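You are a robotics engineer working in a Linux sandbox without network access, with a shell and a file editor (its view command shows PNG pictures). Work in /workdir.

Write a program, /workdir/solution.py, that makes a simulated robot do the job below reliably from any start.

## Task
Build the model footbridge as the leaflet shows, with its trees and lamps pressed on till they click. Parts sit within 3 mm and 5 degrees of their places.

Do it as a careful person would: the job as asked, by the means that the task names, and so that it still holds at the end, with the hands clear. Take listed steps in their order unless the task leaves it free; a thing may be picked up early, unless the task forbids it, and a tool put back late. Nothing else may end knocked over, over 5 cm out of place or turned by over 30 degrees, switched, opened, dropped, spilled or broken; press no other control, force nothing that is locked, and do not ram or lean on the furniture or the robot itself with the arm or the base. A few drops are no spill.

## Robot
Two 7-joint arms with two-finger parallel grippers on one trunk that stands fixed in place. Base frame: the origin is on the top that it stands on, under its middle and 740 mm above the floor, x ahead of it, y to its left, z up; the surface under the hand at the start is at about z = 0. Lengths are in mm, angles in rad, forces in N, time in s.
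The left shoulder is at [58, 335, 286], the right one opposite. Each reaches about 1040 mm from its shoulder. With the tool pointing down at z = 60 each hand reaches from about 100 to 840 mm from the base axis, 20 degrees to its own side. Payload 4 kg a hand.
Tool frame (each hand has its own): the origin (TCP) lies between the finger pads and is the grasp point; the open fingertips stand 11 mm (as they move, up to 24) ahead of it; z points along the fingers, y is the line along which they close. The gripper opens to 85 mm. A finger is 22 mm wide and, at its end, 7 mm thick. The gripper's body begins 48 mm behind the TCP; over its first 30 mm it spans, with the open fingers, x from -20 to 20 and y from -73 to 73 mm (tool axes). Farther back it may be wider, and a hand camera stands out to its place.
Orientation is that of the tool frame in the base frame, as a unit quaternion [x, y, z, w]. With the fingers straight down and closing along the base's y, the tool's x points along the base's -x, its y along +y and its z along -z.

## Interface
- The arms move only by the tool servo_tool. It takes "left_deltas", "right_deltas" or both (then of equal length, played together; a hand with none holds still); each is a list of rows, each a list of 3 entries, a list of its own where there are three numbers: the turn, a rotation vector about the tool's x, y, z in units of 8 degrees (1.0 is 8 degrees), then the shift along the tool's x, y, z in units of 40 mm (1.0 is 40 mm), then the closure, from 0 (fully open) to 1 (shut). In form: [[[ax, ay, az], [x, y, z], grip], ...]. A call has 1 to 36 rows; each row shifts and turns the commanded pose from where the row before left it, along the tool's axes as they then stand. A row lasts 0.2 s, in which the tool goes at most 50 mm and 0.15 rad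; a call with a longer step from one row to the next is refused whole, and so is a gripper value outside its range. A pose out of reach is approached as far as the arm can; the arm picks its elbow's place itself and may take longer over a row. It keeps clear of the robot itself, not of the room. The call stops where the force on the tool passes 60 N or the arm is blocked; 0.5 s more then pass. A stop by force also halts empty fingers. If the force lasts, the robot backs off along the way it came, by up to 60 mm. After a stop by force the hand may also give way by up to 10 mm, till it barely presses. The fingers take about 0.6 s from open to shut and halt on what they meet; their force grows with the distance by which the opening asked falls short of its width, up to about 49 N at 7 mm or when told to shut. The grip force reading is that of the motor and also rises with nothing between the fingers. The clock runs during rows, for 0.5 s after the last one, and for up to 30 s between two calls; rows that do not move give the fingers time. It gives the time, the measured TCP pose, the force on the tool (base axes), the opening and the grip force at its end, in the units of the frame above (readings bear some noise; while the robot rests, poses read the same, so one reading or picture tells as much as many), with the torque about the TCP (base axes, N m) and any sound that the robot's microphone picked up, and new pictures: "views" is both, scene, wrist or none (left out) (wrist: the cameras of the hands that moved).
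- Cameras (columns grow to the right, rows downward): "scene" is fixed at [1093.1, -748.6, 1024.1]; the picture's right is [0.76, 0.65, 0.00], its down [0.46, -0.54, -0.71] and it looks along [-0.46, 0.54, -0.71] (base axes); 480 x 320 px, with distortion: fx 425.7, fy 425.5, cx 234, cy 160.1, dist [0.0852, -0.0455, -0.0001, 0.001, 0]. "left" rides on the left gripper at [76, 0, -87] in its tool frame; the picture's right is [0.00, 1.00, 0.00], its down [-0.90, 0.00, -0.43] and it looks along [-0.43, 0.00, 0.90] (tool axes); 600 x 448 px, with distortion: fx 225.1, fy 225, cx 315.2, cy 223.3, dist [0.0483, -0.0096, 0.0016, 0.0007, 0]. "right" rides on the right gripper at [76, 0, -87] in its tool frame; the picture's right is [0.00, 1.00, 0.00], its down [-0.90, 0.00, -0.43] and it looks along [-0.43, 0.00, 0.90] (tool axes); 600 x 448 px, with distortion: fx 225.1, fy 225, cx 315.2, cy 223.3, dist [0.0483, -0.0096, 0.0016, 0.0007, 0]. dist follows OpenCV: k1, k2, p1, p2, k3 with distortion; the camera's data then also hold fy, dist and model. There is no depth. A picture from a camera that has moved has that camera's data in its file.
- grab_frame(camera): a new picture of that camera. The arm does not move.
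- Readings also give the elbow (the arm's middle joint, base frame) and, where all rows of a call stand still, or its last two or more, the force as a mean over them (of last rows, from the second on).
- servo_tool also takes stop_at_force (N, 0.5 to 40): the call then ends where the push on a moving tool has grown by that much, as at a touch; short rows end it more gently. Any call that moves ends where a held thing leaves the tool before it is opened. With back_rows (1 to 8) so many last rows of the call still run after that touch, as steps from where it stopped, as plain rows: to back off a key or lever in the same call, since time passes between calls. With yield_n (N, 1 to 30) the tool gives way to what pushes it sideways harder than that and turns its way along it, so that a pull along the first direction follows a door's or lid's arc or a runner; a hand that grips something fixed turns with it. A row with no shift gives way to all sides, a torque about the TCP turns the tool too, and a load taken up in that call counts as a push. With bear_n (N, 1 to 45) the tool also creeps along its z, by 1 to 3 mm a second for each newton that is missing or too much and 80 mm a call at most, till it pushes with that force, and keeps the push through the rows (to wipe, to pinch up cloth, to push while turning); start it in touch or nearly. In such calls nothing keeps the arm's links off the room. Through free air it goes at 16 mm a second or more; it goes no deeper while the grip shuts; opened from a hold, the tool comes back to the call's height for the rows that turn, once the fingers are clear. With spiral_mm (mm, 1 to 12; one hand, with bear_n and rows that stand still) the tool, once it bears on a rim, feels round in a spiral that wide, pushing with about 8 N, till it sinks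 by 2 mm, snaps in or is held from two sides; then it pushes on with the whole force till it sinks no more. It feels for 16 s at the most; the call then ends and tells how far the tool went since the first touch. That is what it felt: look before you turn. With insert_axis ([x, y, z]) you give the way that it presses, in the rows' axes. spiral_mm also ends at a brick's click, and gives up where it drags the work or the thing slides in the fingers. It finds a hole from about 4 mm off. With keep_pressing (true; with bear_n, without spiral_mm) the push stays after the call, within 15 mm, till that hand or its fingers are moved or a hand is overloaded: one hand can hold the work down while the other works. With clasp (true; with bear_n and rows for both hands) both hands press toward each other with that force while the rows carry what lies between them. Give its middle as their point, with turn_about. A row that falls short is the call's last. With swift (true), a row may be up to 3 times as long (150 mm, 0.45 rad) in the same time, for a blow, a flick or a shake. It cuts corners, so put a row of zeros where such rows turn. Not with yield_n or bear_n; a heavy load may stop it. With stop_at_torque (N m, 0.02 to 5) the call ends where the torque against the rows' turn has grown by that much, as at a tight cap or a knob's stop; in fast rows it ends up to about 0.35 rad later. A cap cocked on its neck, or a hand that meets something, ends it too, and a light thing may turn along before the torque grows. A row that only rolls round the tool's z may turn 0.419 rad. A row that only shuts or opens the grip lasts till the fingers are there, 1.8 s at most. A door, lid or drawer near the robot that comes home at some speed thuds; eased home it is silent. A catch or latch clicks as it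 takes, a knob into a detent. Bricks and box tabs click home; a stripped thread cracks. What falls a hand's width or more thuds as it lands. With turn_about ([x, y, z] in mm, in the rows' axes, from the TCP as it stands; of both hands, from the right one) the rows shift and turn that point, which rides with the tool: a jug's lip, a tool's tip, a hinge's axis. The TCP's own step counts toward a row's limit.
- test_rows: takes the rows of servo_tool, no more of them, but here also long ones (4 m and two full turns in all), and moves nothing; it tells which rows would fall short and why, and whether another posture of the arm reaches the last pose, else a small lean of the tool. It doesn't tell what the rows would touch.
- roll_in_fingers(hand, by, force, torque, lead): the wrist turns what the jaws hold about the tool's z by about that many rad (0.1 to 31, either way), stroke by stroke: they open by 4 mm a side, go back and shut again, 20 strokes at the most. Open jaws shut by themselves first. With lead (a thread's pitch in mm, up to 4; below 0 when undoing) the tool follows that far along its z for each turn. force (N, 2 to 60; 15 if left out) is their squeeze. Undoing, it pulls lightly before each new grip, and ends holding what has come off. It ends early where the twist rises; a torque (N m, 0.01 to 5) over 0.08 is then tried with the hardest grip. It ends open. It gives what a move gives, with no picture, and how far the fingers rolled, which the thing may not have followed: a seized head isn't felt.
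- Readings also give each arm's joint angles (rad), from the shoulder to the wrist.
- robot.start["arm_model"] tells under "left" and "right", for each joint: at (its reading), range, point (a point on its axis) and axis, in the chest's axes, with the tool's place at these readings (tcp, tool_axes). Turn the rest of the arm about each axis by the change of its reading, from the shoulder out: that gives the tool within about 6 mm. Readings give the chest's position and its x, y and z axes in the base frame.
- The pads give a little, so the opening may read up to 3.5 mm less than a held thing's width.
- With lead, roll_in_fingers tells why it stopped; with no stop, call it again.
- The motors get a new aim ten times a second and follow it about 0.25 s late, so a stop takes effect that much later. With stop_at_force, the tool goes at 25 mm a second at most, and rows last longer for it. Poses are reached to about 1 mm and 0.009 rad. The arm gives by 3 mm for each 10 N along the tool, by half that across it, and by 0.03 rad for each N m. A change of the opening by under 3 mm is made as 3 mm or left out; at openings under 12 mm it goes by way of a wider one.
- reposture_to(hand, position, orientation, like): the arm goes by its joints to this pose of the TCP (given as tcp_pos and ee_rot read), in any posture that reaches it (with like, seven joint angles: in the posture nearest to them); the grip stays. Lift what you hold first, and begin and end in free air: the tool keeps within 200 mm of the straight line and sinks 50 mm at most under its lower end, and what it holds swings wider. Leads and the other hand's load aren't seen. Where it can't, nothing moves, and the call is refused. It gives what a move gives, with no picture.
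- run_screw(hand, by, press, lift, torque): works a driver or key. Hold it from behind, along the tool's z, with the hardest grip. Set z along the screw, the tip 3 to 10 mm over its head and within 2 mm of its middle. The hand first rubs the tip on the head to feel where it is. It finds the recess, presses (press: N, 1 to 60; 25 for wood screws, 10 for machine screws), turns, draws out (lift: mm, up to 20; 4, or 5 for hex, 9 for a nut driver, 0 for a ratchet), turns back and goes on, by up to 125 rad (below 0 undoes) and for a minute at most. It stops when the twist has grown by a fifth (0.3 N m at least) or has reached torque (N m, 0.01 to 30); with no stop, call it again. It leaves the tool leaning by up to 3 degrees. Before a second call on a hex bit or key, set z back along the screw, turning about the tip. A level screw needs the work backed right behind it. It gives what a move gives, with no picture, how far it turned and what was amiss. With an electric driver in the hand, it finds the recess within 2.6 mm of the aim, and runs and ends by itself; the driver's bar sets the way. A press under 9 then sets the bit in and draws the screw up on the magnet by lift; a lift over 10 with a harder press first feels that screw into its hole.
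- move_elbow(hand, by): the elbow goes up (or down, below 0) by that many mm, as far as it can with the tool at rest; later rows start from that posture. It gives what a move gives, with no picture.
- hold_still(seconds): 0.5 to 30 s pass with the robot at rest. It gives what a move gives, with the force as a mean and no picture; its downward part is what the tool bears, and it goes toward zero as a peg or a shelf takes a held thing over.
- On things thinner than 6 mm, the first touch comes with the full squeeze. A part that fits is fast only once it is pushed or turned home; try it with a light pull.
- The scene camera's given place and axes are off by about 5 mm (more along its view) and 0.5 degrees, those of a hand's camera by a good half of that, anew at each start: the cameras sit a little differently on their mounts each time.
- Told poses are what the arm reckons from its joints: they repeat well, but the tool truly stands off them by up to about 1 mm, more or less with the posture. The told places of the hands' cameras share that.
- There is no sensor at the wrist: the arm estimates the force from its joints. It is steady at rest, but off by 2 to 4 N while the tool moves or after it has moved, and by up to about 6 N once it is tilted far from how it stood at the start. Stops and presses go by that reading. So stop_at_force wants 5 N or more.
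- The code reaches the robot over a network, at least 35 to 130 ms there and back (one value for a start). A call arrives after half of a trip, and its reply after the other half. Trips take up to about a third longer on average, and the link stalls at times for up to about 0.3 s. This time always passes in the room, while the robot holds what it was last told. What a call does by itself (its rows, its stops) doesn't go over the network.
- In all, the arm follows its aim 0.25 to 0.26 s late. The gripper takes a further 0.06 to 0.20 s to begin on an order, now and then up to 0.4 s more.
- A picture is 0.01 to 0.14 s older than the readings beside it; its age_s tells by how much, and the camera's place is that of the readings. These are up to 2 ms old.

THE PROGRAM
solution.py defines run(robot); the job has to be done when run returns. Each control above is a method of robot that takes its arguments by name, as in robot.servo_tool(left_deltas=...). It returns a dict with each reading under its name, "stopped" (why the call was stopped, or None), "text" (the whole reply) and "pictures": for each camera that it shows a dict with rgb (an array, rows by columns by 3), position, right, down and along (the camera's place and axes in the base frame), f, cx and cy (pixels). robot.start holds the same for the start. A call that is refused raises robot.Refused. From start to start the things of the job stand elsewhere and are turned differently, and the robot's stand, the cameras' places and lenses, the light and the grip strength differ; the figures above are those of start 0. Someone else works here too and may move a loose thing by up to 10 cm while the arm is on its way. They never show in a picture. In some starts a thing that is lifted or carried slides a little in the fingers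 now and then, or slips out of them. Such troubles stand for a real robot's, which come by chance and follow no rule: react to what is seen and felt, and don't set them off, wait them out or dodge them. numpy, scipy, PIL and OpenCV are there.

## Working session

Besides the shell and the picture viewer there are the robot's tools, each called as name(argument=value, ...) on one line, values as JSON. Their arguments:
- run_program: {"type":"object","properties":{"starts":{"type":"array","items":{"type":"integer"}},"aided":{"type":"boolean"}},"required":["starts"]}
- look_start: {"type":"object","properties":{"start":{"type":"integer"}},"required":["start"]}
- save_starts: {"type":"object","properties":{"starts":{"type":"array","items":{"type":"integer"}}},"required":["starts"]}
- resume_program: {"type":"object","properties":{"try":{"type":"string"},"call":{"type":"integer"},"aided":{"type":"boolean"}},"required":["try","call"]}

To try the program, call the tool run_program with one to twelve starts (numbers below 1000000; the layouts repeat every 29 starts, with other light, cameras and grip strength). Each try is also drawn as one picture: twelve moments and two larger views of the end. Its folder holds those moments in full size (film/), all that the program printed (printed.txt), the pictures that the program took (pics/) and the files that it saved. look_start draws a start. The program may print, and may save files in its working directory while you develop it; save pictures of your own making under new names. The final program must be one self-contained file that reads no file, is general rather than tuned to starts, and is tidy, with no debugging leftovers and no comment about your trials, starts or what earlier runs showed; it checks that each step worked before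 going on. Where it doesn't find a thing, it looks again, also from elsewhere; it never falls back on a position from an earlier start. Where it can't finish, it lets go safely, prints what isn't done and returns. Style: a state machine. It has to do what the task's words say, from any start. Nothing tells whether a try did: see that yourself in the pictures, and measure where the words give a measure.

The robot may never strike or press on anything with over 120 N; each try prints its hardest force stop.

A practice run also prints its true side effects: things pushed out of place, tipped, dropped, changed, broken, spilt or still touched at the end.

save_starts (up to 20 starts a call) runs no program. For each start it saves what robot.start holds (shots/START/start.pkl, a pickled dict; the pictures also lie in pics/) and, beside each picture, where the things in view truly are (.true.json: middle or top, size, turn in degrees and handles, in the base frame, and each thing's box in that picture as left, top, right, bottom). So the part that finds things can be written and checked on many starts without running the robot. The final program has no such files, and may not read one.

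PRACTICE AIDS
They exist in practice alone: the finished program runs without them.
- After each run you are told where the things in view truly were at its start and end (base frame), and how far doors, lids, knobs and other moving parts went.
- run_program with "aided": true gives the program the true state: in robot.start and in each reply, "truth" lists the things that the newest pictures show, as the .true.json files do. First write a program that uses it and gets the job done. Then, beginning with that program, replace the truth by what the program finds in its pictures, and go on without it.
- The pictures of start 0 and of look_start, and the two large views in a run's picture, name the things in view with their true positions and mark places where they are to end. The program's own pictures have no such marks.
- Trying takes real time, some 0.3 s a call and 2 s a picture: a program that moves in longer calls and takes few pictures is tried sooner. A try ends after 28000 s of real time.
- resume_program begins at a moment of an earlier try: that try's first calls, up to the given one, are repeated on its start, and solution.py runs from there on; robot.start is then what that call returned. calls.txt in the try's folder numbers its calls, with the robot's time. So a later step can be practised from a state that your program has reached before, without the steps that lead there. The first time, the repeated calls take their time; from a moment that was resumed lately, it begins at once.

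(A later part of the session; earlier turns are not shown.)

```bash
cd /workdir && wc -l src/*.py dev/*.py && cat src/a_geom.py src/b_kit.py
```

```text
   280 src/a_geom.py
   224 src/b_kit.py
   331 src/c_view.py
   367 src/d_find.py
   179 src/e_arm.py
   274 src/f_plan.py
   366 src/g_job.py
    17 dev/ba.py
    27 dev/c1.py
    15 dev/c2.py
    19 dev/c3.py
    14 dev/c4.py
    17 dev/c5.py
    24 dev/e1.py
    52 dev/e2.py
    33 dev/e3.py
    17 dev/e4.py
     8 dev/ed.py
    72 dev/hooks.py
    40 dev/lib0.py
    47 dev/m1.py
    13 dev/m2.py
    15 dev/m3.py
    58 dev/m4.py
    30 dev/m5.py
    40 dev/meas.py
    17 dev/mont.py
     1 dev/only_trees.py
    20 dev/p1.py
     8 dev/p2.py
    32 dev/p3.py
    22 dev/r1.py
    20 dev/r2.py
     6 dev/r3.py
    23 dev/r4.py
    42 dev/s1.py
    23 dev/s2.py
    17 dev/s3.py
     8 dev/s4.py
    13 dev/s5.py
    15 dev/t1.py
  2846 total
import copy
import itertools
from enum import Enum, auto
from functools import cached_property, lru_cache

import cv2
import numpy as np
from scipy.spatial import ConvexHull, cKDTree
from scipy.spatial.transform import Rotation

X, Y, Z = np.eye(3)


# ---------------------------------------------------------------- rigid motions (4 x 4, mm)

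def frame(rotation=None, place=(0, 0, 0)):
    pose = np.eye(4)
    if rotation is not None:
        pose[:3, :3] = rotation
    pose[:3, 3] = place
    return pose


def shift(*place):
    return frame(None, place if len(place) == 3 else place[0])


def turn(axis, degrees):
    return frame(Rotation.from_rotvec(np.radians(degrees) * np.asarray(axis, float)).as_matrix())


def twist(vector):
    """The motion made of a rotation vector and a shift."""
    return frame(cv2.Rodrigues(np.array(vector[:3], float))[0], vector[3:])


def rotvec(rotation):
    return Rotation.from_matrix(rotation[:3, :3]).as_rotvec()


def inverse(pose):
    return frame(pose[:3, :3].T, -pose[:3, :3].T @ pose[:3, 3])


def carry(pose, points):
    return np.asarray(points, float) @ pose[:3, :3].T + pose[:3, 3]


def unit(vector):
    vector = np.asarray(vector, float)
    return vector / np.maximum(np.linalg.norm(vector, axis=-1, keepdims=True), 1e-9)


def angle_between(a, b):
    return float(np.degrees(np.arccos(np.clip(unit(a) @ unit(b), -1, 1))))


def heading(vector):
    return float(np.degrees(np.arctan2(vector[1], vector[0])))


def apart(a, b):
    """Distance (mm) and angle (degrees) between two poses."""
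    cosine = (np.sum(a[:3, :3] * b[:3, :3]) - 1) / 2
    return float(np.linalg.norm(a[:3, 3] - b[:3, 3])), float(np.degrees(np.arccos(np.clip(cosine, -1, 1))))


def aligning(a, b):
    """The smallest turn that takes direction a to direction b."""
    axis = np.cross(unit(a), unit(b))
    if np.linalg.norm(axis) < 1e-6:
        axis = np.cross(a, X if abs(unit(a)[0]) < 0.9 else Y)
    return turn(unit(axis), angle_between(a, b))


def blend(a, b, share):
    """The pose that lies a share of the way from a to b."""
    step = inverse(a) @ b
    return a @ twist(share * np.concatenate([rotvec(step), step[:3, 3]]))


# ---------------------------------------------------------------- shapes

class Piece:
    """A convex body of one paint."""

    def __init__(self, corners, paint=None):
        corners = np.asarray(corners, float)
        hull = ConvexHull(corners)
        planes = np.unique(np.round(hull.equations, 5), axis=0)
        self.corners = corners[hull.vertices]
        self.normals, self.offsets = planes[:, :3], planes[:, 3]
        self.facets = np.hstack([corners[hull.simplices].reshape(-1, 9), hull.equations[:, :3]])
        self.middle = (corners.min(0) + corners.max(0)) / 2
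        self.radius = np.linalg.norm(corners - self.middle, axis=1).max()
        self.paint = paint

    def distance(self, points):
        """Distance to the farthest face plane: below zero inside."""
        return (points @ self.normals.T + self.offsets).max(1)

    def hides(self, points, eye, grown):
        """Whether the piece, grown by a margin, lies between each point and the eye."""
        start = points @ self.normals.T + self.offsets - grown
        rate = self.normals @ eye + self.offsets - grown - start
        rate[np.abs(rate) < 1e-9] = 1e-9
        crossing = -start / rate
        enter = np.where(rate < 0, crossing, 0).max(1)
        leave = np.where(rate > 0, crossing, 1).min(1)
        return enter < leave


class Shape:
    """A union of convex pieces, with samples of the edges and faces that show in a picture."""

    def __init__(self, paint=None, step=2.0):
        self.paint, self.step = paint, step
        self.pieces, self.creases, self.lines, self.rings = [], [], [], []

    def painted(self, paint):
        """Sets the paint of the pieces that are added from here on."""
        self.paint = paint
        return self

    def samples(self, a, b):
        count = max(1, int(round(np.linalg.norm(b - a) / self.step)))
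        points = a + np.outer((np.arange(count) + 0.5) / count, b - a)
        return np.hstack([points, np.tile(unit(b - a), (count, 1))])

    def solid(self, corners):
        self.pieces.append(Piece(corners, self.paint))
        return self

    def prism(self, outline, y0, y1, edges=True):
        """A convex outline in x and z, drawn out along y."""
        near = np.array([[x, y0, z] for x, z in outline], float)
        far = near + (y1 - y0) * Y
        for i in range(len(near) if edges else 0):
            self.creases += [self.samples(near[i - 1], near[i]), self.samples(far[i - 1], far[i]),
                             self.samples(near[i], far[i])]
        return self.solid(np.vstack([near, far]))

    def box(self, x0, x1, y0, y1, z0, z1, edges=True):
        return self.prism([(x0, z0), (x1, z0), (x1, z1), (x0, z1)], y0, y1, edges)

    def bar(self, a, b, breadth, thickness):
        """A strut between two points in x and z."""
        a, b = np.array(a, float), np.array(b, float)
        side = unit([a[1] - b[1], b[0] - a[0]]) * breadth / 2
        return self.prism([a - side, b - side, b + side, a + side], -thickness / 2, thickness / 2)

    def lathe(self, profile, x=0.0, y=0.0, rims=(), sides=12):
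        """A convex body of revolution about an upright axis; the profile lists (radius, z)."""
        for (r0, z0), (r1, z1) in zip(profile, profile[1:]):
            count = max(1, int(round(np.hypot(r1 - r0, z1 - z0) / min(self.step, 1.5))))
            outward, upward = unit([z1 - z0, r0 - r1])
            for t in (np.arange(count) + 0.5) / count:
                self.rings.append([x, y, z0 + t * (z1 - z0), r0 + t * (r1 - r0), outward, upward])
        for i in rims:
            self.circle(x, y, profile[i][1], profile[i][0])
        angles = np.arange(sides) * 2 * np.pi / sides
        return self.solid([[x + r * np.cos(a), y + r * np.sin(a), z] for r, z in profile for a in angles])

    def peg(self, x, y, z, radius, height):
        return self.lathe([(radius, z), (radius, z + height - 2), (radius - 1, z + height)], x, y, (2,), 6)

    def circle(self, x, y, z, radius):
        count = max(12, int(2 * np.pi * radius / min(self.step, 1.2)))
        angles = np.arange(count) * 2 * np.pi / count
        cos, sin, zero = np.cos(angles), np.sin(angles), np.zeros(count)
        self.lines.append(np.stack([x + radius * cos, y + radius * sin, z + zero, -sin, cos, zero], 1))
        return self

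    def line(self, corners):
        corners = np.array(corners, float)
        self.lines += [self.samples(a, b) for a, b in zip(corners, corners[1:])]
        return self

    def rectangle(self, x0, x1, y0, y1, z):
        return self.line([(x0, y0, z), (x1, y0, z), (x1, y1, z), (x0, y1, z), (x0, y0, z)])

    def finish(self):
        """Drops the seams between pieces and gathers the samples."""
        self.corners = np.vstack([piece.corners for piece in self.pieces])
        self.normals = np.vstack([piece.normals for piece in self.pieces])
        self.offsets = np.concatenate([piece.offsets for piece in self.pieces])
        self.first_corners = np.cumsum([0] + [len(piece.corners) for piece in self.pieces[:-1]])
        self.first_planes = np.cumsum([0] + [len(piece.offsets) for piece in self.pieces[:-1]])
        self.middle = (self.corners.min(0) + self.corners.max(0)) / 2
        self.radius = np.linalg.norm(self.corners - self.middle, axis=1).max()
        edges = list(self.lines)
        if self.creases:
            creases = np.vstack(self.creases)
            points, along = creases[:, :3], creases[:, 3:]
            first = unit(np.cross(along, [0.31, 0.57, 0.76]))
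            second = np.cross(along, first)
            filled = sum(self.distance(points + 0.1 * (np.cos(a) * first + np.sin(a) * second)) < 0
                         for a in np.arange(16) * np.pi / 8 + 0.05)
            edges.append(creases[(filled < 7) | ((filled > 9) & (filled < 14))])
        edges = np.vstack(edges) if edges else np.zeros((0, 6))
        self.edges = edges[self.distance(edges[:, :3]) > -0.1]
        self.rings = np.array(self.rings).reshape(-1, 6)
        return self

    @cached_property
    def skin(self):
        """Evenly spread points of the painted surface, with their normals and paints."""
        painted = [piece for piece in self.pieces if piece.paint]
        facets = np.vstack([piece.facets for piece in painted])
        paints = np.concatenate([[piece.paint] * len(piece.facets) for piece in painted])
        a, b, c, normals = np.split(facets, 4, 1)
        areas = np.linalg.norm(np.cross(b - a, c - a), axis=1)
        random = np.random.default_rng(0)
        chosen = random.choice(len(areas), 8000, p=areas / areas.sum())
        low, high = np.sort(random.random((2, len(chosen), 1)), 0)
        points = a[chosen] * low + b[chosen] * (high - low) + c[chosen] * (1 - high)
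        outside = self.distance(points + 0.2 * normals[chosen]) > 0.1
        points, chosen = points[outside], chosen[outside]
        marks = np.hstack([points, 0.15 * self.radius * normals[chosen]])
        kept, nearest = [], np.full(len(points), np.inf)
        for _ in range(160):
            kept.append(nearest.argmax())
            nearest = np.minimum(nearest, np.linalg.norm(marks - marks[kept[-1]], axis=1))
        cells = cKDTree(marks[kept]).query(marks)[1]
        middles = [np.mean(marks[cells == i], 0) for i in range(len(kept))]
        kept = cKDTree(marks).query(middles)[1]
        shares = np.bincount(cells) / len(cells)
        return points[kept], normals[chosen[kept]] * shares[:, None], paints[chosen[kept]]

    def distance(self, points):
        return np.maximum.reduceat(points @ self.normals.T + self.offsets, self.first_planes, 1).min(1)

    def parted_from(self, other, pose):
        """For each pair of pieces, how far a face of this shape parts them; pose is the other's in this frame."""
        heights = self.normals @ carry(pose, other.corners).T + self.offsets[:, None]
        return np.maximum.reduceat(np.minimum.reduceat(heights, other.first_corners, 1), self.first_planes, 0)

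    def hides(self, points, eye, grown):
        hidden = np.zeros(len(points), bool)
        rays = unit(points - eye)
        for piece in self.pieces:
            to_piece = piece.middle - eye
            near = ~hidden & (to_piece @ to_piece - (rays @ to_piece) ** 2 < (piece.radius + 2 * abs(grown)) ** 2)
            if near.any():
                hidden[near] = piece.hides(points[near], eye, grown)
        return hidden

    def outline(self, eye):
        """Points and directions of the edges and round flanks that are seen from the eye."""
        found = [self.edges]
        if len(self.rings):
            x, y, z, radius, outward, upward = self.rings.T
            cosine = (radius * outward - upward * (eye[2] - z)) / (outward * np.hypot(eye[0] - x, eye[1] - y) + 1e-9)
            for sign in (-1, 1):
                angle = np.arctan2(eye[1] - y, eye[0] - x) + sign * np.arccos(np.clip(cosine, -1, 1))
                cos, sin = np.cos(angle), np.sin(angle)
                points = np.stack([x + radius * cos, y + radius * sin, z], 1)
                normals = np.stack([outward * cos, outward * sin, upward], 1)
                found.append(np.hstack([points, unit(np.cross(normals, points - eye))])[np.abs(cosine) < 0.98])
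        found = np.vstack(found)
        found = found[~self.hides(found[:, :3], eye, -0.06)]
        return found[:, :3], found[:, 3:]


def gap(shape, pose, others, most=30.0):
    """A lower bound on the distance from a placed shape to other placed shapes, up to a limit."""
    middle, back = carry(pose, shape.middle), inverse(pose)
    for other, other_pose in others:
        if np.linalg.norm(carry(other_pose, other.middle) - middle) < shape.radius + other.radius + most:
            between = back @ other_pose
            parted = shape.parted_from(other, between)
            if parted.min() < most:
                most = min(most, np.maximum(parted, other.parted_from(shape, inverse(between)).T).min())
    return most


def overlap(shape, pose, others):
    """How deep the surface of a placed shape reaches into other placed shapes."""
    points = carry(pose, np.vstack([shape.skin[0], shape.corners]))
    return max([-other.distance(carry(inverse(other_pose), points)).min() for other, other_pose in others] + [0])


# ---------------------------------------------------------------- the hand

def fingertip(width):
    """How far the fingertips stand ahead of the TCP at an opening."""
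    return -33 + np.sqrt(57.5 ** 2 - (width / 2 - 5.7) ** 2)


@lru_cache(maxsize=None)
def gripper_shape(width, whole=False):
    """The fingers and the palm in the tool frame; whole adds the camera and the wrist."""
    shape = Shape()
    half, tip = width / 2, fingertip(width)
    knuckle = 68 - 0.11 * (85 - width), -87 + 0.39 * (85 - width)
    links = [(11, [(half, tip), (half + 7.5, tip), (half + 7.5, tip - 38), (half, tip - 38)]),
             (8, [(half + 7, tip - 3), (half + 13, tip - 20), (half + 15, tip - 48), (half + 2, tip - 48)]),
             (19.5, [(half + 2, tip - 39), (half + 13, tip - 39), (half + 15, tip - 46), (half + 1, tip - 46),
                     (6, -78), (20, -84)]),
             (14, [(half + 8, tip - 42), (half + 31, tip - 46), (half + 33, tip - 54), (half + 8, tip - 54)]),
             (14, [(half + 19, tip - 48), (half + 32, tip - 48), knuckle, (knuckle[0], knuckle[1] - 8), (25, -90)])]
    for (reach, outline), sign in itertools.product(links, (-1, 1)):
        shape.solid([[x, sign * y, z] for x in (-reach, reach) for y, z in outline])
    shape.lathe([(38, -92), (38, -78), (30, -58)])
    if whole:
        shape.lathe([(50, -360), (50, -140), (42, -92)]).box(40, 102, -24, 24, -128, -72, edges=False)
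    return shape.finish()


# ---------------------------------------------------------------- the kit

TABLE_TOP, BOARD_TOP, GROUND = 0.0, 12.0, 28.0
SLOT_DEPTH, TRUSS_PEG = 11.0, 70.0
LEAFLET_RIDGE = (-193, -216, 268), (-193, 216, 268)


def table_shape():
    return Shape().box(-1500, 1500, -1500, 1500, -50, 0, edges=False).finish()


def robot_shape():
    """The robot's post and the pedestals of its arms."""
    shape = Shape().lathe([(45, 0), (45, 600)], sides=8)
    for side in (-1, 1):
        shape.lathe([(55, 0), (55, 340)], 60, 330 * side, sides=8)
    return shape.finish()


def board_shape():
    shape = Shape(None, 6.0).box(-400, 400, -160, 160, -12, 0, edges=False).rectangle(-400, 400, -160, 160, 0)
    for x in (-365, -310):
        shape.box(x - 9, x + 9, -42, 82, 0, 9, edges=False)
    for x in (175, 230, 290, 360):
        shape.lathe([(4, 0), (4, 10)], x, -100, sides=6)
    return shape.finish()


def board_look():
    """The board is known by its rim against the table."""
    shape = Shape()
    for side, (paint, reach, z) in itertools.product((-1, 1), (("board", -30, 0), ("table", 30, -12))):
        shape.painted(paint).box(-400, 400, side * 160, side * (160 + reach), z - 0.1, z, edges=False)
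        shape.box(side * 400, side * (400 + 2 * reach), -160, 160, z - 0.1, z, edges=False)
    return shape.finish()


def leaflet_shape():
    """The leaflet on its stand; its origin is the middle of its lower edge, and it faces along x."""
    shape = Shape(None, 6.0).prism([(-195, 0), (3, 0), (-193, 268)], -228, 228, edges=False)
    return shape.line([LEAFLET_RIDGE[0], (3, -216, 0), (3, 216, 0), LEAFLET_RIDGE[1]]).finish()


def leaflet_look():
    """The leaflet is known by its lower part against the table."""
    shape, low = Shape("grey"), [(3, 0), (2.9, 0), (-41, 60)]
    shape.prism(low, -216, 216, edges=False).painted("table").box(3, 28, -216, 216, 0, 0.1, edges=False)
    return shape.prism(low, -276, -216, edges=False).prism(low, 216, 276, edges=False).finish()


def baseboard_shape():
    """The baseboard with its pegs and its print; its top is at z = 0."""
    shape = Shape(None, 3.0).box(-200, 200, -70, 70, -14, 0, edges=False).rectangle(-200, 200, -70, 70, 0)
    shape.painted("water").box(-54, 54, -70, 70, -1, 0, edges=False)
    across = np.linspace(-66, 66, 45)
    for end, period, phase in ((-1, 20, 0.64), (1, 20.5, 4.92)):
        for bank in (55.9, 69):
            shape.line([(end * bank + 7.2 * np.sin(y / period + phase), y, 0) for y in across])
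        shape.line([(end * x, y, 0) for x, y in ((200, -20), (120, -20), (120, 20), (200, 20))]).painted("grass")
        for x0, x1, y0, y1 in ((70, 120, -70, 70), (120, 200, -70, -20), (120, 200, 20, 70)):
            shape.box(end * x0, end * x1, y0, y1, -1, 0, edges=False)
        shape.painted(None)
        for x, y, radius, height in ((105, -17, 3, 10), (105, 17, 3, 10), (137, 0, 3, 8), (165, 0, 3, 8),
                                     (160, 53, 4, 10), (170, -53, 3, 10)):
            shape.peg(end * x, y, 0, radius, height)
    return shape.finish()


def pier_shape():
    shape = Shape("grey", 1.5).box(-15, 15, -29, 29, 0, 36).circle(0, 17, 0, 3.6).circle(0, -17, 0, 3.6)
    return shape.painted(None).peg(0, 0, 36, 3, 12.3).finish()


def deck_shape():
    shape = Shape("wood").box(-125, 125, -29, 29, 0, 15)
    for side in (-1, 1):
        shape.circle(105 * side, 0, 15, 3.6).circle(105 * side, 0, 0, 3.6)
        shape.rectangle(-119.6, 119.6, 18.15 * side, 26.6 * side, 15)
    return shape.finish()


def stair_shape():
    shape = Shape("wood", 1.5)
    for i in range(6):
        shape.box(10 * i - 30, 30, -17, 17, 8.5 * i, 8.5 * i + 8.5)
    return shape.circle(20, 0, 0, 3.5).circle(-8, 0, 0, 3.5).finish()


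def truss_shape():
    shape = Shape("red").box(-118, 118, -3, 3, 2, 17).box(-83, 83, -3, 3, 67, 76)
    shape.box(-116.5, 116.5, -1.5, 1.5, 0, 2, edges=False)
    for x in (-78, -39, 0, 39, 78):
        shape.bar((x, 16), (x, 68), 4, 4)
    for end in (-1, 1):
        shape.bar((115.5 * end, 13), (81 * end, 70), 6, 5.4)
        for x in (0, 39):
            shape.bar(((x - 1) * end, 14), ((x + 40) * end, 70), 3, 3)
    shape.painted(None)
    for x in (-TRUSS_PEG, 0, TRUSS_PEG):
        shape.peg(x, 0, 76, 2, 9.3)
    return shape.finish()


def beam_shape():
    shape = Shape("white", 1.0).box(-7, 7, -29, 29, 0, 9)
    for y, z in itertools.product((-22.3, 22.3), (0, 9)):
        shape.circle(0, y, z, 2.6)
    return shape.finish()


def tree_shape():
    shape = Shape("clay", 1.0).lathe([(11, 0), (11, 11), (4.1, 16)], rims=(0, 1)).lathe([(4, 16), (4, 27.5)], sides=6)
    crown = [(5, 27.3), (12.3, 33), (14.7, 41), (15.2, 51), (15.1, 62), (13, 72), (9.4, 81), (3, 90)]
    return shape.painted("leaf").lathe(crown).finish()


def lamp_shape():
    shape = Shape("black", 1.0).lathe([(9, 0), (9, 15.8), (3, 22)], rims=(0, 1))
    shape.lathe([(2.6, 22), (2.6, 64.3)], sides=6).lathe([(8, 78), (2, 84)], rims=(0,))
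    return shape.painted("glass").lathe([(5, 64.3), (7.4, 78)]).finish()


class Kind:
    """A sort of thing: its shape, how it may lie, and where it may be pinched.

    rests lists the directions in its own frame that may point up, the proper one first. A pinch is a point, the
    line of closing, the width there, and a cost; one with a cost of REGRIP or more only serves to stand it up.
    """

    def __init__(self, name, shape, rests=(Z,), symmetry=2, pinches=(), look=None):
        self.name, self.shape, self.pinches, self.look = name, shape, pinches, look or shape
        self.rests = [aligning(np.array(up, float), Z) for up in rests]
        self.is_round = symmetry > 2
        self.twins = [turn(Z, 360 * i / symmetry) for i in range(symmetry)]

    def mismatch(self, a, b):
        """Distance and angle between two poses that show the same as soon as they differ by a symmetry."""
        distance = np.linalg.norm(carry(a, self.shape.middle) - carry(b, self.shape.middle))
        if self.is_round:
            return distance, angle_between(a[:3, 2], b[:3, 2])
        return distance, min(apart(a @ twin, b)[1] for twin in self.twins)

    def lowest(self, pose):
        return carry(pose, self.shape.corners)[:, 2].min()


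REGRIP = 50
TABLE = table_shape()
ROBOT = robot_shape()
LABEL = Shape().box(-386, -274, -156, -138, 0, 0.1, edges=False).finish()
BOARD = Kind("project board", board_shape(), look=board_look())
LEAFLET = Kind("leaflet", leaflet_shape(), symmetry=1, look=leaflet_look())
BASEBOARD = Kind("baseboard", baseboard_shape())
PIER = Kind("pier", pier_shape(), (Z, X, Y), 2, [((0, 0, 24), X, 30, 0), ((0, 0, 24), Y, 58, 12)])
DECK = Kind("deck", deck_shape(), (Z, Y, -Z), 2, [((0, 0, 8.5), Y, 58, 0)])
STAIR = Kind("stair", stair_shape(), (Z, Y, -Y, -X, (0.65, 0, -0.76)), 1,
             [((14, 0, 24), Y, 34, 0), ((19, 0, 28), Y, 34, 6), ((6, 0, 18), Y, 34, 10)]
             + [((5 * i, 0, 8.5 * i + 14.3), X, 60 - 10 * i, REGRIP + abs(i - 2)) for i in range(5)])
TRUSS = Kind("truss", truss_shape(), (Z, Y), 2, [((0, 0, 66), Y, 6, 0)])
BEAM = Kind("cross beam", beam_shape(), (Z, X), 2, [((0, 0, 5), Y, 58, 0), ((0, 0, 5), X, 14, 6)]
            + [((x, 0, z), Y, 58, cost) for x, z, cost in ((6, 5, 15), (-6, 5, 15), (0, 8, 25))])
TREE = Kind("tree", tree_shape(), (Z, X, (1, 0, 0.09)), 12, [((0, 0, 55), Y, 30, 0)])
LAMP = Kind("lamp", lamp_shape(), (Z, X), 12, [((0, 0, 76), Y, 16, 0), ((0, 0, 14), Y, 18, REGRIP)])


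class Place:
    """Where a part belongs, in the baseboard's frame, and how deep it sinks onto its pegs or into its slot.

    holds lists two points at which other parts carry it, each with the place of that part; play is how far it may
    stand off them, along the bridge and across it.
    """

    def __init__(self, kind, pose, depth, holds=(), play=(0.2, 0.2)):
        self.kind, self.pose, self.depth, self.holds, self.play = kind, pose, depth, holds, np.array([*play, 0])
        self.part = None
        self.needs_click, self.has_clicked = kind in (TREE, LAMP), False

    @property
    def is_done(self):
        return self.part is not None and self.has_clicked == self.needs_click


def leaflet_steps():
    """The places of each step of the leaflet, in its order."""
    ends = (1, -1)
    piers = [Place(PIER, shift(105 * end, 0, 0), 10) for end in ends]
    deck = Place(DECK, shift(0, 0, 36), 12, [(pier, carry(pier.pose, (0, 0, 46))) for pier in piers], (0.4, 0.4))
    stairs = [Place(STAIR, shift(157 * end, 0, 0) @ turn(Z, 90 + 90 * end), 8) for end in ends]
    trusses = [Place(TRUSS, shift(0, 22.3 * side, 51 - SLOT_DEPTH), SLOT_DEPTH,
                     [(deck, (100 * end, 22.3 * side, 51)) for end in ends], (0.8, 0.2)) for side in ends]
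    beams = [Place(BEAM, shift(x, 0, 127 - SLOT_DEPTH), 10,
                   [(truss, carry(truss.pose, (x, 0, 83))) for truss in trusses]) for x in (0, TRUSS_PEG, -TRUSS_PEG)]
    trees = [Place(TREE, shift(160 * end, 53, 0), 10) for end in ends]
    lamps = [Place(LAMP, shift(170 * end, -53, 0), 10) for end in ends]
    return [piers, [deck], stairs, trusses, beams, trees, lamps]
```

```bash
cd /workdir && cat src/e_arm.py
```

```text
# ---------------------------------------------------------------- the arms

OPEN = 85.3


def tool_pose(place, camera_heading):
    """The tool pointing straight down, with its camera on the given side."""
    return shift(place) @ turn(Z, camera_heading) @ frame(np.diag([1.0, -1.0, -1.0]))


def attitude(pose):
    """How the tool leans from straight down, as a rotation vector, and the heading of its camera."""
    lean = aligning(-Z, pose[:3, 2])
    return rotvec(lean), heading(lean[:3, :3].T @ pose[:3, 0])


def sweep(start, end, long_way=False, step=45.0):
    """Poses that lead from one to another, a row apart; the turn about the vertical may go the long way round."""
    (lean, side), (last_lean, last_side) = attitude(start), attitude(end)
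    spin = (last_side - side + 180) % 360 - 180
    spin -= 360 * np.sign(spin) * long_way
    angle = 1.15 * np.linalg.norm(last_lean - lean) + np.radians(abs(spin))
    count = int(np.ceil(max(apart(start, end)[0] / step, angle / 0.145, 1e-6)))
    return [twist([*(lean + t * (last_lean - lean)), *(start[:3, 3] + t * (end[:3, 3] - start[:3, 3]))])
            @ tool_pose((0, 0, 0), side + t * spin) for t in np.arange(1, count + 1) / count]


def at_height(pose, height):
    return shift(0, 0, max(height - pose[2, 3], 0)) @ pose


def arch(start, end, height, long_way=False):
    """Up to a height, across, and down."""
    corners = start, at_height(start, height), at_height(end, height), end
    return [pose for i in range(3) if i == 1 or apart(corners[i], corners[i + 1])[0] > 0.01
            for pose in sweep(corners[i], corners[i + 1], long_way and i == 1)]


class Chain:
    """The joints of one arm, to foresee how it follows a path; the fence lists points that its links keep off."""

    def __init__(self, model, chest):
        self.zero, self.limits = np.array(model["at"]), np.array(model["range"])
        self.points = carry(chest, model["point"])
        self.axes = np.array(model["axis"]) @ chest[:3, :3].T
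        self.tool = chest @ frame(np.array(model["tool_axes"]).T, model["tcp"])
        self.shoulder = self.points[1]
        self.fence = np.zeros((0, 3))

    def forward(self, joints):
        """The tool's pose, and a point on each joint's axis with that axis."""
        turns = np.tile(np.eye(4), (7, 1, 1))
        turns[:, :3, :3] = Rotation.from_rotvec(self.axes * (joints - self.zero)[:, None]).as_matrix()
        turns[:, :3, 3] = self.points - np.einsum("nij,nj->ni", turns[:, :3, :3], self.points)
        links = np.array(list(itertools.accumulate(turns, np.matmul)))
        points = np.einsum("nij,nj->ni", links[:, :3, :3], self.points) + links[:, :3, 3]
        return links[-1] @ self.tool, points, np.einsum("nij,nj->ni", links[:, :3, :3], self.axes)

    def solve(self, joints, pose):
        """The posture nearest to the given one that reaches a pose close by, or None."""
        for _ in range(7):
            tool, points, axes = self.forward(joints)
            miss = np.concatenate([(pose - tool)[:3, 3] / 300, rotvec(pose[:3, :3] @ tool[:3, :3].T)])
            if np.abs(miss).max() < 0.004:
                return joints
            rates = np.hstack([np.cross(axes, tool[:3, 3] - points) / 300, axes])
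            joints = joints + rates @ np.linalg.solve(rates.T @ rates + 1e-3 * np.eye(6), miss)
        return None

    def allows(self, joints, margin, clearance):
        """Whether the joints keep a margin from their stops, and the middle of the links a clearance from the fence."""
        room = np.ptp(self.limits, axis=1) / 2 - np.abs(joints - self.limits.mean(1))
        shoulder, elbow, wrist = self.forward(joints)[1][1::2]
        links = np.vstack([np.linspace(shoulder, elbow, 20), np.linspace(elbow, wrist, 20)])
        return (room.min() > margin and joints[3] > 0.24 + margin
                and np.all(np.linalg.norm(links[:, None] - self.fence, axis=2) > clearance))

    def follows(self, joints, path):
        """Whether the arm gets along a path by the least joint motion, with no joint running out."""
        for pose in path:
            joints = self.solve(joints, pose)
            if joints is None or not self.allows(joints, 0.04, 52):
                return False
        return True


class Arm:
    """One arm with its gripper and camera; tool is the measured pose and aim the commanded one."""

    def __init__(self, robot, hand):
        self.robot, self.hand, self.side = robot, hand, 1 if hand == "left" else -1
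        start = robot.start
        self.chain = Chain(start["arm_model"][hand], frame(np.array(start["chest axes"]).T, start["chest position"]))
        self.home = shift(self.chain.shoulder * [1, 1, 0]) @ tool_pose((345, 180 * self.side, 330), 0)
        self.home_joints = np.array([-0.48, 0.2, 0, 1.6, 0, 1.34, 0.48])
        self.opening, self.sounds = OPEN, ""
        self.read(start)
        self.mount = Mount(start["pictures"][hand], self.tool)

    def read(self, reply):
        hand = self.hand
        self.aim = self.tool = frame(Rotation.from_quat(reply[hand + "_ee_rot"]).as_matrix(), reply[hand + "_tcp_pos"])
        self.joints = np.array(reply[hand + "_joint angles"])
        self.width = reply[hand + "_width"]
        self.stopped = reply.get("stopped")
        self.sounds += str(reply.get("heard", ""))

    @property
    def body(self):
        return gripper_shape(round(self.width), True), self.tool

    def posture_at(self, pose):
        """The joint angles with which the arm would reach a pose from its home, or None."""
        joints = self.home_joints
        for between in sweep(self.home, pose)[::-3][::-1]:
            joints = self.chain.solve(joints, between)
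            if joints is None:
                return None
        joints = (joints + np.pi) % (2 * np.pi) - np.pi
        return joints if self.chain.allows(joints, 0.14, 64) else None

    def take_home_posture(self):
        """Goes home by the joints, which also sets the elbow back over the hand."""
        try:
            self.read(self.robot.reposture_to(hand=self.hand, position=self.home[:3, 3].tolist(),
                                              orientation=Rotation.from_matrix(self.home[:3, :3]).as_quat().tolist(),
                                              like=self.home_joints.tolist()))
        except self.robot.Refused:
            return False
        return not self.stopped

    def move(self, path, opening=None, rest=0, **options):
        """Runs along a path and rests there for some rows; tells whether it got through without a stop."""
        if opening is not None:
            self.opening = float(np.clip(opening, 0, OPEN))
        path = [self.aim, *path]
        path += path[-1:] * rest
        for first in range(0, len(path) - 1, 36):
            stretch = path[first:first + 37]
            steps = [inverse(a) @ b for a, b in zip(stretch, stretch[1:])]
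            rows = [[(rotvec(step) / np.radians(8)).tolist(), (step[:3, 3] / 40).tolist(), 1 - self.opening / OPEN]
                    for step in steps]
            self.read(self.robot.servo_tool(**{self.hand + "_deltas": rows}, **options))
            distance, angle = apart(self.tool, stretch[-1])
            if self.stopped or distance > 10 or angle > 3:
                return False
            if distance < 1.5 and angle < 1:
                self.aim = blend(stretch[-1], self.tool, 0.3)
        return True

    def steer(self, pose, opening=None, step=25):
        return self.move(sweep(self.aim, pose, step=step), opening, rest=2)

    def grip(self, opening):
        self.move([], opening, rest=3)

    def feel(self, way, force, step):
        """Shifts the tool by a vector till it meets something with a force; tells whether it did."""
        start = self.aim
        if self.move(sweep(start, shift(way) @ start, step=step), stop_at_force=force):
            return False
        on_line = shift(unit(way) * ((self.tool - start)[:3, 3] @ unit(way))) @ start
        if apart(on_line, self.tool)[0] < 1.5:
            self.aim = blend(on_line, self.tool, 0.3)
        return True

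    def bear(self, force, **options):
        """Presses straight down for a while."""
        self.move([], rest=10, bear_n=force, insert_axis=(-self.aim[2, :3]).tolist(), **options)

    @property
    def heard_click(self):
        return "click" in self.sounds or "snap" in self.sounds

    def view(self, picture=None):
        picture = picture or self.robot.grab_frame(camera=self.hand)["pictures"][self.hand]
        return View(picture, self.mount, self.tool, self.width)
```

```bash
cd /workdir && cat src/f_plan.py
```

```text
# ---------------------------------------------------------------- planning

BITES = ((11, 0), (6, 8), (3, 25))
SPREADS, RELEASES = ((9, 0), (5, 10), (3, 30)), ((4, 0), (2.5, 15))
MOST_LEAN, SEATING_LEAN = 62, 16


def lean(tool):
    return angle_between(tool[:3, 2], -Z)


class Grasp:
    """A way to hold a part: its pose in the tool frame and the width between the pads."""

    def __init__(self, kind, held, width, cost, seats):
        self.held, self.width, self.cost, self.seats = held, width, cost, seats
        self.standoff = fingertip(width) - carry(held, kind.shape.corners)[:, 2].min() + 18


def grasps(kind, pose):
    """The ways to pinch a part at this pose that don't lean the tool too far, the cheapest first."""
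    found = []
    twins, signs = (kind.twins, (1,)) if kind.is_round else (kind.twins[:1], (1, -1))
    for (point, axis, width, cost), degrees in itertools.product(kind.pinches, range(-180, 180, 15)):
        along = -turn(axis, degrees)[:3, 2]
        for twin, sign, (bite, shallow) in itertools.product(twins, signs, BITES):
            tool = twin @ frame(np.stack([np.cross(sign * axis, along), sign * axis, along], 1),
                                point + (bite - fingertip(width)) * along)
            leaning = lean(pose @ tool)
            if leaning < MOST_LEAN:
                found.append(Grasp(kind, inverse(tool), width, cost + shallow + leaning ** 2 / 100,
                                   cost < REGRIP and abs(degrees) < SEATING_LEAN))
    return sorted(found, key=lambda grasp: grasp.cost)


def squared(kind, pose, across):
    """The same pose told the plainest way: a beam right side up, a round part with its y level (standing: across)."""
    if kind is BEAM and pose[2, 2] < -0.5:
        return pose @ shift(2 * kind.shape.middle) @ turn(Y, 180)
    if not kind.is_round:
        return pose
    axis = pose[:3, 2]
    level = unit(np.cross(axis, Z) if abs(axis[2]) < 0.95 else across - (across @ axis) * axis)
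    return frame(np.stack([np.cross(level, axis), level, axis], 1), pose[:3, 3])


class Transfer:
    """A planned move of one part: into a place of the model, or without one to a spot on the bench."""

    def __init__(self, part, arm, grasp, spreads, cost, place, end):
        self.part, self.arm, self.grasp, self.cost, self.place, self.end = part, arm, grasp, cost, place, end
        self.opening, self.release = (min(grasp.width + 2 * spread, OPEN) for spread in spreads)
        self.held = grasp.held
        self.tries = 0

    @property
    def depth(self):
        return self.place.depth if self.place else 0

    def goal(self, world):
        """Where the part is to end; with a place, end only tells which way round."""
        return world.target(self.place) @ self.end if self.place else self.end

    def hover(self, world, height):
        """The tool's pose that holds the part so high over the tips of its pegs."""
        return shift(0, 0, self.depth + height) @ self.goal(world) @ inverse(self.held)

    def way_left(self, world):
        """How high the held part is over its goal."""
        middle = self.part.kind.shape.middle
        return (carry(self.arm.tool @ self.held, middle) - carry(self.goal(world), middle))[2]


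class Planner:
    """Chooses grasps, spots and routes that keep the hands and their loads clear of everything else."""

    def __init__(self, world, arms):
        self.world, self.arms = world, arms
        self.failures = []

    def fence_leaflet(self):
        """Keeps the arms' links off the leaflet's upper edge."""
        for arm in self.arms:
            arm.chain.fence = carry(self.world.leaflet, np.linspace(*LEAFLET_RIDGE, 24))

    def shun(self, arm, tool):
        """Makes a pose that has failed dearer."""
        self.failures.append((arm, tool))

    def hand_room(self, part, pose, grasp, spreads):
        """The best spread of the fingers for a grasp of the part at a pose, with its cost; None if there's no room."""
        tool, floors, things = pose @ inverse(grasp.held), self.world.floors(), self.world.things(part)
        shut = gripper_shape(grasp.width, True)
        if gap(shut, tool, floors, 2) < 1.2 or gap(shut, tool, things, 3) < 2:
            return None
        options = []
        for spread, cost in spreads:
            shape = gripper_shape(min(grasp.width + 2 * spread, 85), True)
            ways = [tool @ shift(0, 0, -back) for back in np.linspace(0, grasp.standoff, 4)]
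            room = min(gap(shape, way, things, 8) for way in ways)
            if room > 2 and all(gap(shape, way, floors + [(part.kind.shape, pose)], 2) > 1.2 for way in ways):
                options.append((cost + 4 * (8 - room), spread))
                if room > 6:
                    break
        return min(options, default=None)

    def shaft_cost(self, part, pose, grasp):
        """The cost of what a loaded hand would brush on the upright way to or from a pose."""
        things, hand = self.world.things(part), gripper_shape(grasp.width, True)
        lifts = [shift(0, 0, rise) @ pose for rise in (14, 28, 45, 70, 100)]
        brushed = max(overlap(part.kind.shape, lift, things) for lift in lifts)
        return 10 * brushed + 10 * (3 - min(gap(hand, lift @ inverse(grasp.held), things, 3) for lift in lifts))

    def visit(self, arm, part, pose, grasp, spreads):
        """What it costs an arm to hold the part at a pose: cost, finger spread and wrist angle; or None."""
        tool = pose @ inverse(grasp.held)
        joints = arm.posture_at(tool)
        room = joints is not None and self.hand_room(part, pose, grasp, spreads)
        if not room:
            return None
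        hover = at_height(shift(0, 0, 30) @ tool, 150)
        if not all(arm.chain.follows(joints, sweep(tool, far)) for far in (hover, tool @ shift(0, 0, -grasp.standoff))):
            return None
        shunned = sum(other is arm and np.less(apart(tool, failed), (10, 12)).all() for other, failed in self.failures)
        cost = room[0] + self.shaft_cost(part, pose, grasp) + 20 * max(0.8 - joints[3], 0) + 25 * shunned
        return cost, room[1], joints[6]

    def cheapest(self, offers, leads_on=None):
        """The best transfer among offers of (least cost, part, arm, grasp, place, end).

        leads_on is asked with the part at the end, and tells whether the job can go on from there.
        """
        best, pickups, ends = None, {}, {}
        for cost, part, arm, grasp, place, end in sorted(offers, key=lambda offer: offer[0]):
            if best and cost > best.cost - 2 or list(ends.values()).count(False) > 20:
                break
            if (arm, grasp) not in pickups:
                pickups[arm, grasp] = self.visit(arm, part, part.pose, grasp, SPREADS)
            pickup = pickups[arm, grasp]
            if not pickup or best and cost + pickup[0] > best.cost - 2 or not ends.get(id(end), True):
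                continue
            delivery = self.visit(arm, part, self.world.target(place) @ end if place else end, grasp, RELEASES)
            if not delivery:
                continue
            cost += pickup[0] + delivery[0] + abs(pickup[2] - delivery[2])
            if best is None or cost < best.cost:
                if id(end) not in ends:
                    actual, part.pose = part.pose, end
                    ends[id(end)] = leads_on is None or bool(leads_on())
                    part.pose = actual
                if ends[id(end)]:
                    best = Transfer(part, arm, grasp, (pickup[1], delivery[1]), cost, place, end)
        return best

    def arms_for(self, *points):
        """The arms that may reach all the points, each with a cost that grows with the stretch."""
        stretches = [(arm, max(np.linalg.norm((point - arm.chain.shoulder)[:2]) for point in points)) for arm in self.arms]
        return [(arm, stretch / 50) for arm, stretch in stretches if stretch < 860]

    def seating(self, part, places):
        """The best transfer of a part straight into one of the places."""
        ways = [(grasp.cost + 2 * lean(inverse(grasp.held)), grasp) for grasp in grasps(part.kind, part.pose) if grasp.seats]
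        return self.cheapest([(cost + stretch, part, arm, grasp, place, twin) for place in places
                              for arm, stretch in self.arms_for(part.middle, self.world.target(place)[:3, 3])
                              for cost, grasp in ways for twin in part.kind.twins])

    def spots(self, part, toward):
        """Roomy points on the project board or the baseboard, near the way from a part toward a point."""
        world, reach = self.world, min(part.kind.shape.radius, 32)
        grids = [(world.board, 400, 160, 0), (world.baseboard, 70, 70, 150)]
        spots = [(np.linalg.norm(point - part.middle) / 2 + np.linalg.norm(point - toward) + cost, point)
                 for pose, long, wide, cost in grids
                 for point in carry(pose, list(itertools.product(np.arange(reach + 15 - long, long - reach - 10, 15),
                                                                 np.arange(reach + 15 - wide, wide - reach - 10, 15), [0])))]
        room, obstacles, chosen = Shape().lathe([(reach + 18, 3), (reach + 18, 90)]).finish(), world.obstacles(part), []
        for cost, point in sorted(spots, key=lambda spot: spot[0]):
            if all(np.linalg.norm(point - other) > 55 for _, other in chosen) and gap(room, shift(point), obstacles, 2) > 1:
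                chosen.append((cost / 10, point))
                if len(chosen) == 6:
                    break
        return chosen

    def staging(self, part, toward, rests, leads_on=None):
        """The best transfer of a part to a free spot, where it comes to lie in one of the given ways."""
        kind, offers = part.kind, []
        spots, ways = self.spots(part, toward), grasps(kind, part.pose)
        for rest in rests:
            rest = shift(-carry(rest, kind.shape.middle) * [1, 1, 0] - kind.lowest(rest) * Z) @ rest
            leans = [(grasp, lean(rest @ inverse(grasp.held))) for grasp in ways]
            for (far, point), degrees in itertools.product(spots, range(0, 360, 30)):
                end = shift(point) @ turn(Z, degrees + heading(self.world.baseboard[:3, 0])) @ rest
                offers += [(far + stretch + grasp.cost + leaning ** 2 / 100, part, arm, grasp, None, end)
                           for arm, stretch in self.arms_for(part.middle, point)
                           for grasp, leaning in leans if leaning < MOST_LEAN]
        return self.cheapest(offers, leads_on)

    def first_move(self, part, places, stagings):
        """The first transfer of a way that brings a part into one of the places by so many stagings."""
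        if stagings == 0:
            return self.seating(part, places)
        rests = part.kind.rests[:1] if stagings == 1 else part.kind.rests
        return self.staging(part, self.world.target(places[0])[:3, 3], rests,
                            lambda: self.first_move(part, places, stagings - 1))

    def can_take(self, part):
        return any(self.visit(arm, part, part.pose, grasp, SPREADS)
                   for grasp in grasps(part.kind, part.pose) for arm, _ in self.arms_for(part.middle))

    def rescue(self, part):
        """A transfer of a part that the growing bridge would hem in, or None."""
        later = Planner(self.world.foreseen(part.kind), self.arms)
        if later.can_take(part):
            return None
        return self.staging(part, part.middle, part.kind.rests, lambda: later.can_take(part))

    def next_transfer(self, places):
        """A part goes straight in if it can; else it is stood up or brought nearer first."""
        world = self.world
        for part in world.loose():
            part.pose = squared(part.kind, part.pose, world.baseboard[:3, 1])
        parts = world.loose(places[0].kind)
        urgent = next(filter(None, (self.rescue(part) for part in world.loose() if part not in parts)), None)
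        for stagings in range(3):
            transfers = [urgent] if urgent else list(filter(None, (self.first_move(part, places, stagings) for part in parts)))
            if transfers:
                return min(transfers, key=lambda transfer: transfer.cost)
        return None

    def making_way(self, parts):
        """A transfer that takes a neighbour away from one of the parts, or None."""
        rooms = {other: gap(other.kind.shape, other.pose, [(part.kind.shape, part.pose) for part in parts], 60)
                 for other in self.world.loose() if other not in parts}
        asides = (self.staging(other, other.middle, other.kind.rests) for other in sorted(rooms, key=rooms.get)
                  if rooms[other] < 60)
        return next(filter(None, asides), None)

    def resting_spot(self, transfer):
        """A pose on a free spot at which the hand can set down the part that it holds, or None."""
        part, grasp = transfer.part, Grasp(transfer.part.kind, transfer.held, transfer.grasp.width, 0, False)
        upright = frame(transfer.goal(self.world)[:3, :3])
        upright = shift(-carry(upright, part.kind.shape.middle) * [1, 1, 0] - part.kind.lowest(upright) * Z) @ upright
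        ends = (shift(point) @ turn(Z, degrees) @ upright for degrees in (0, 45, -45, 90, -90, 180)
                for _, point in self.spots(part, part.middle))
        return next((end for end in ends if gap(part.kind.shape, end, self.world.things(part), 5) > 4
                     and self.visit(transfer.arm, part, end, grasp, RELEASES)), None)

    def route(self, arm, end, transfer=None):
        """The lowest arch to a pose that the arm can follow and that keeps it clear; a transfer gives its load."""
        others = [other.body for other in self.arms if other is not arm]
        obstacles = self.world.obstacles(*([transfer.part] if transfer else [])) + others
        bodies = [(arm.body[0], np.eye(4))] + ([(transfer.part.kind.shape, transfer.held)] if transfer else [])
        hang = max(pose[2, 3] - carry(pose @ offset, shape.corners)[:, 2].min()
                   for pose in (arm.aim, end) for shape, offset in bodies)
        for long_way in (False, True):
            for height in np.arange(hang + (75 if transfer else 125), 420, 15):
                start = at_height(arm.aim, height)
                if all(gap(shape, pose @ offset, obstacles, 16) > 15 for shape, offset in bodies
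                       for pose in [start] + sweep(start, at_height(end, height), long_way)):
                    path = arch(arm.aim, end, height, long_way)
                    if arm.chain.follows(arm.joints, path):
                        return path
                    break
        return None

    def viewpoint(self, arm, point, side, distance):
        """A pose from which the hand's camera, turned to a side, sees a point; None if the arm has none."""
        across = np.cross(unit((point - arm.chain.shoulder) * [1, 1, 0]), Z)
        for farther, leaning in itertools.product((0, 45, 90), (0, 15, 30, -20, -35)):
            pose = shift(point) @ turn(across, leaning) @ tool_pose((distance + farther) * Z, side)
            if gap(arm.body[0], pose, self.world.obstacles(), 25) > 20 and arm.posture_at(pose) is not None:
                return pose
        return None
```

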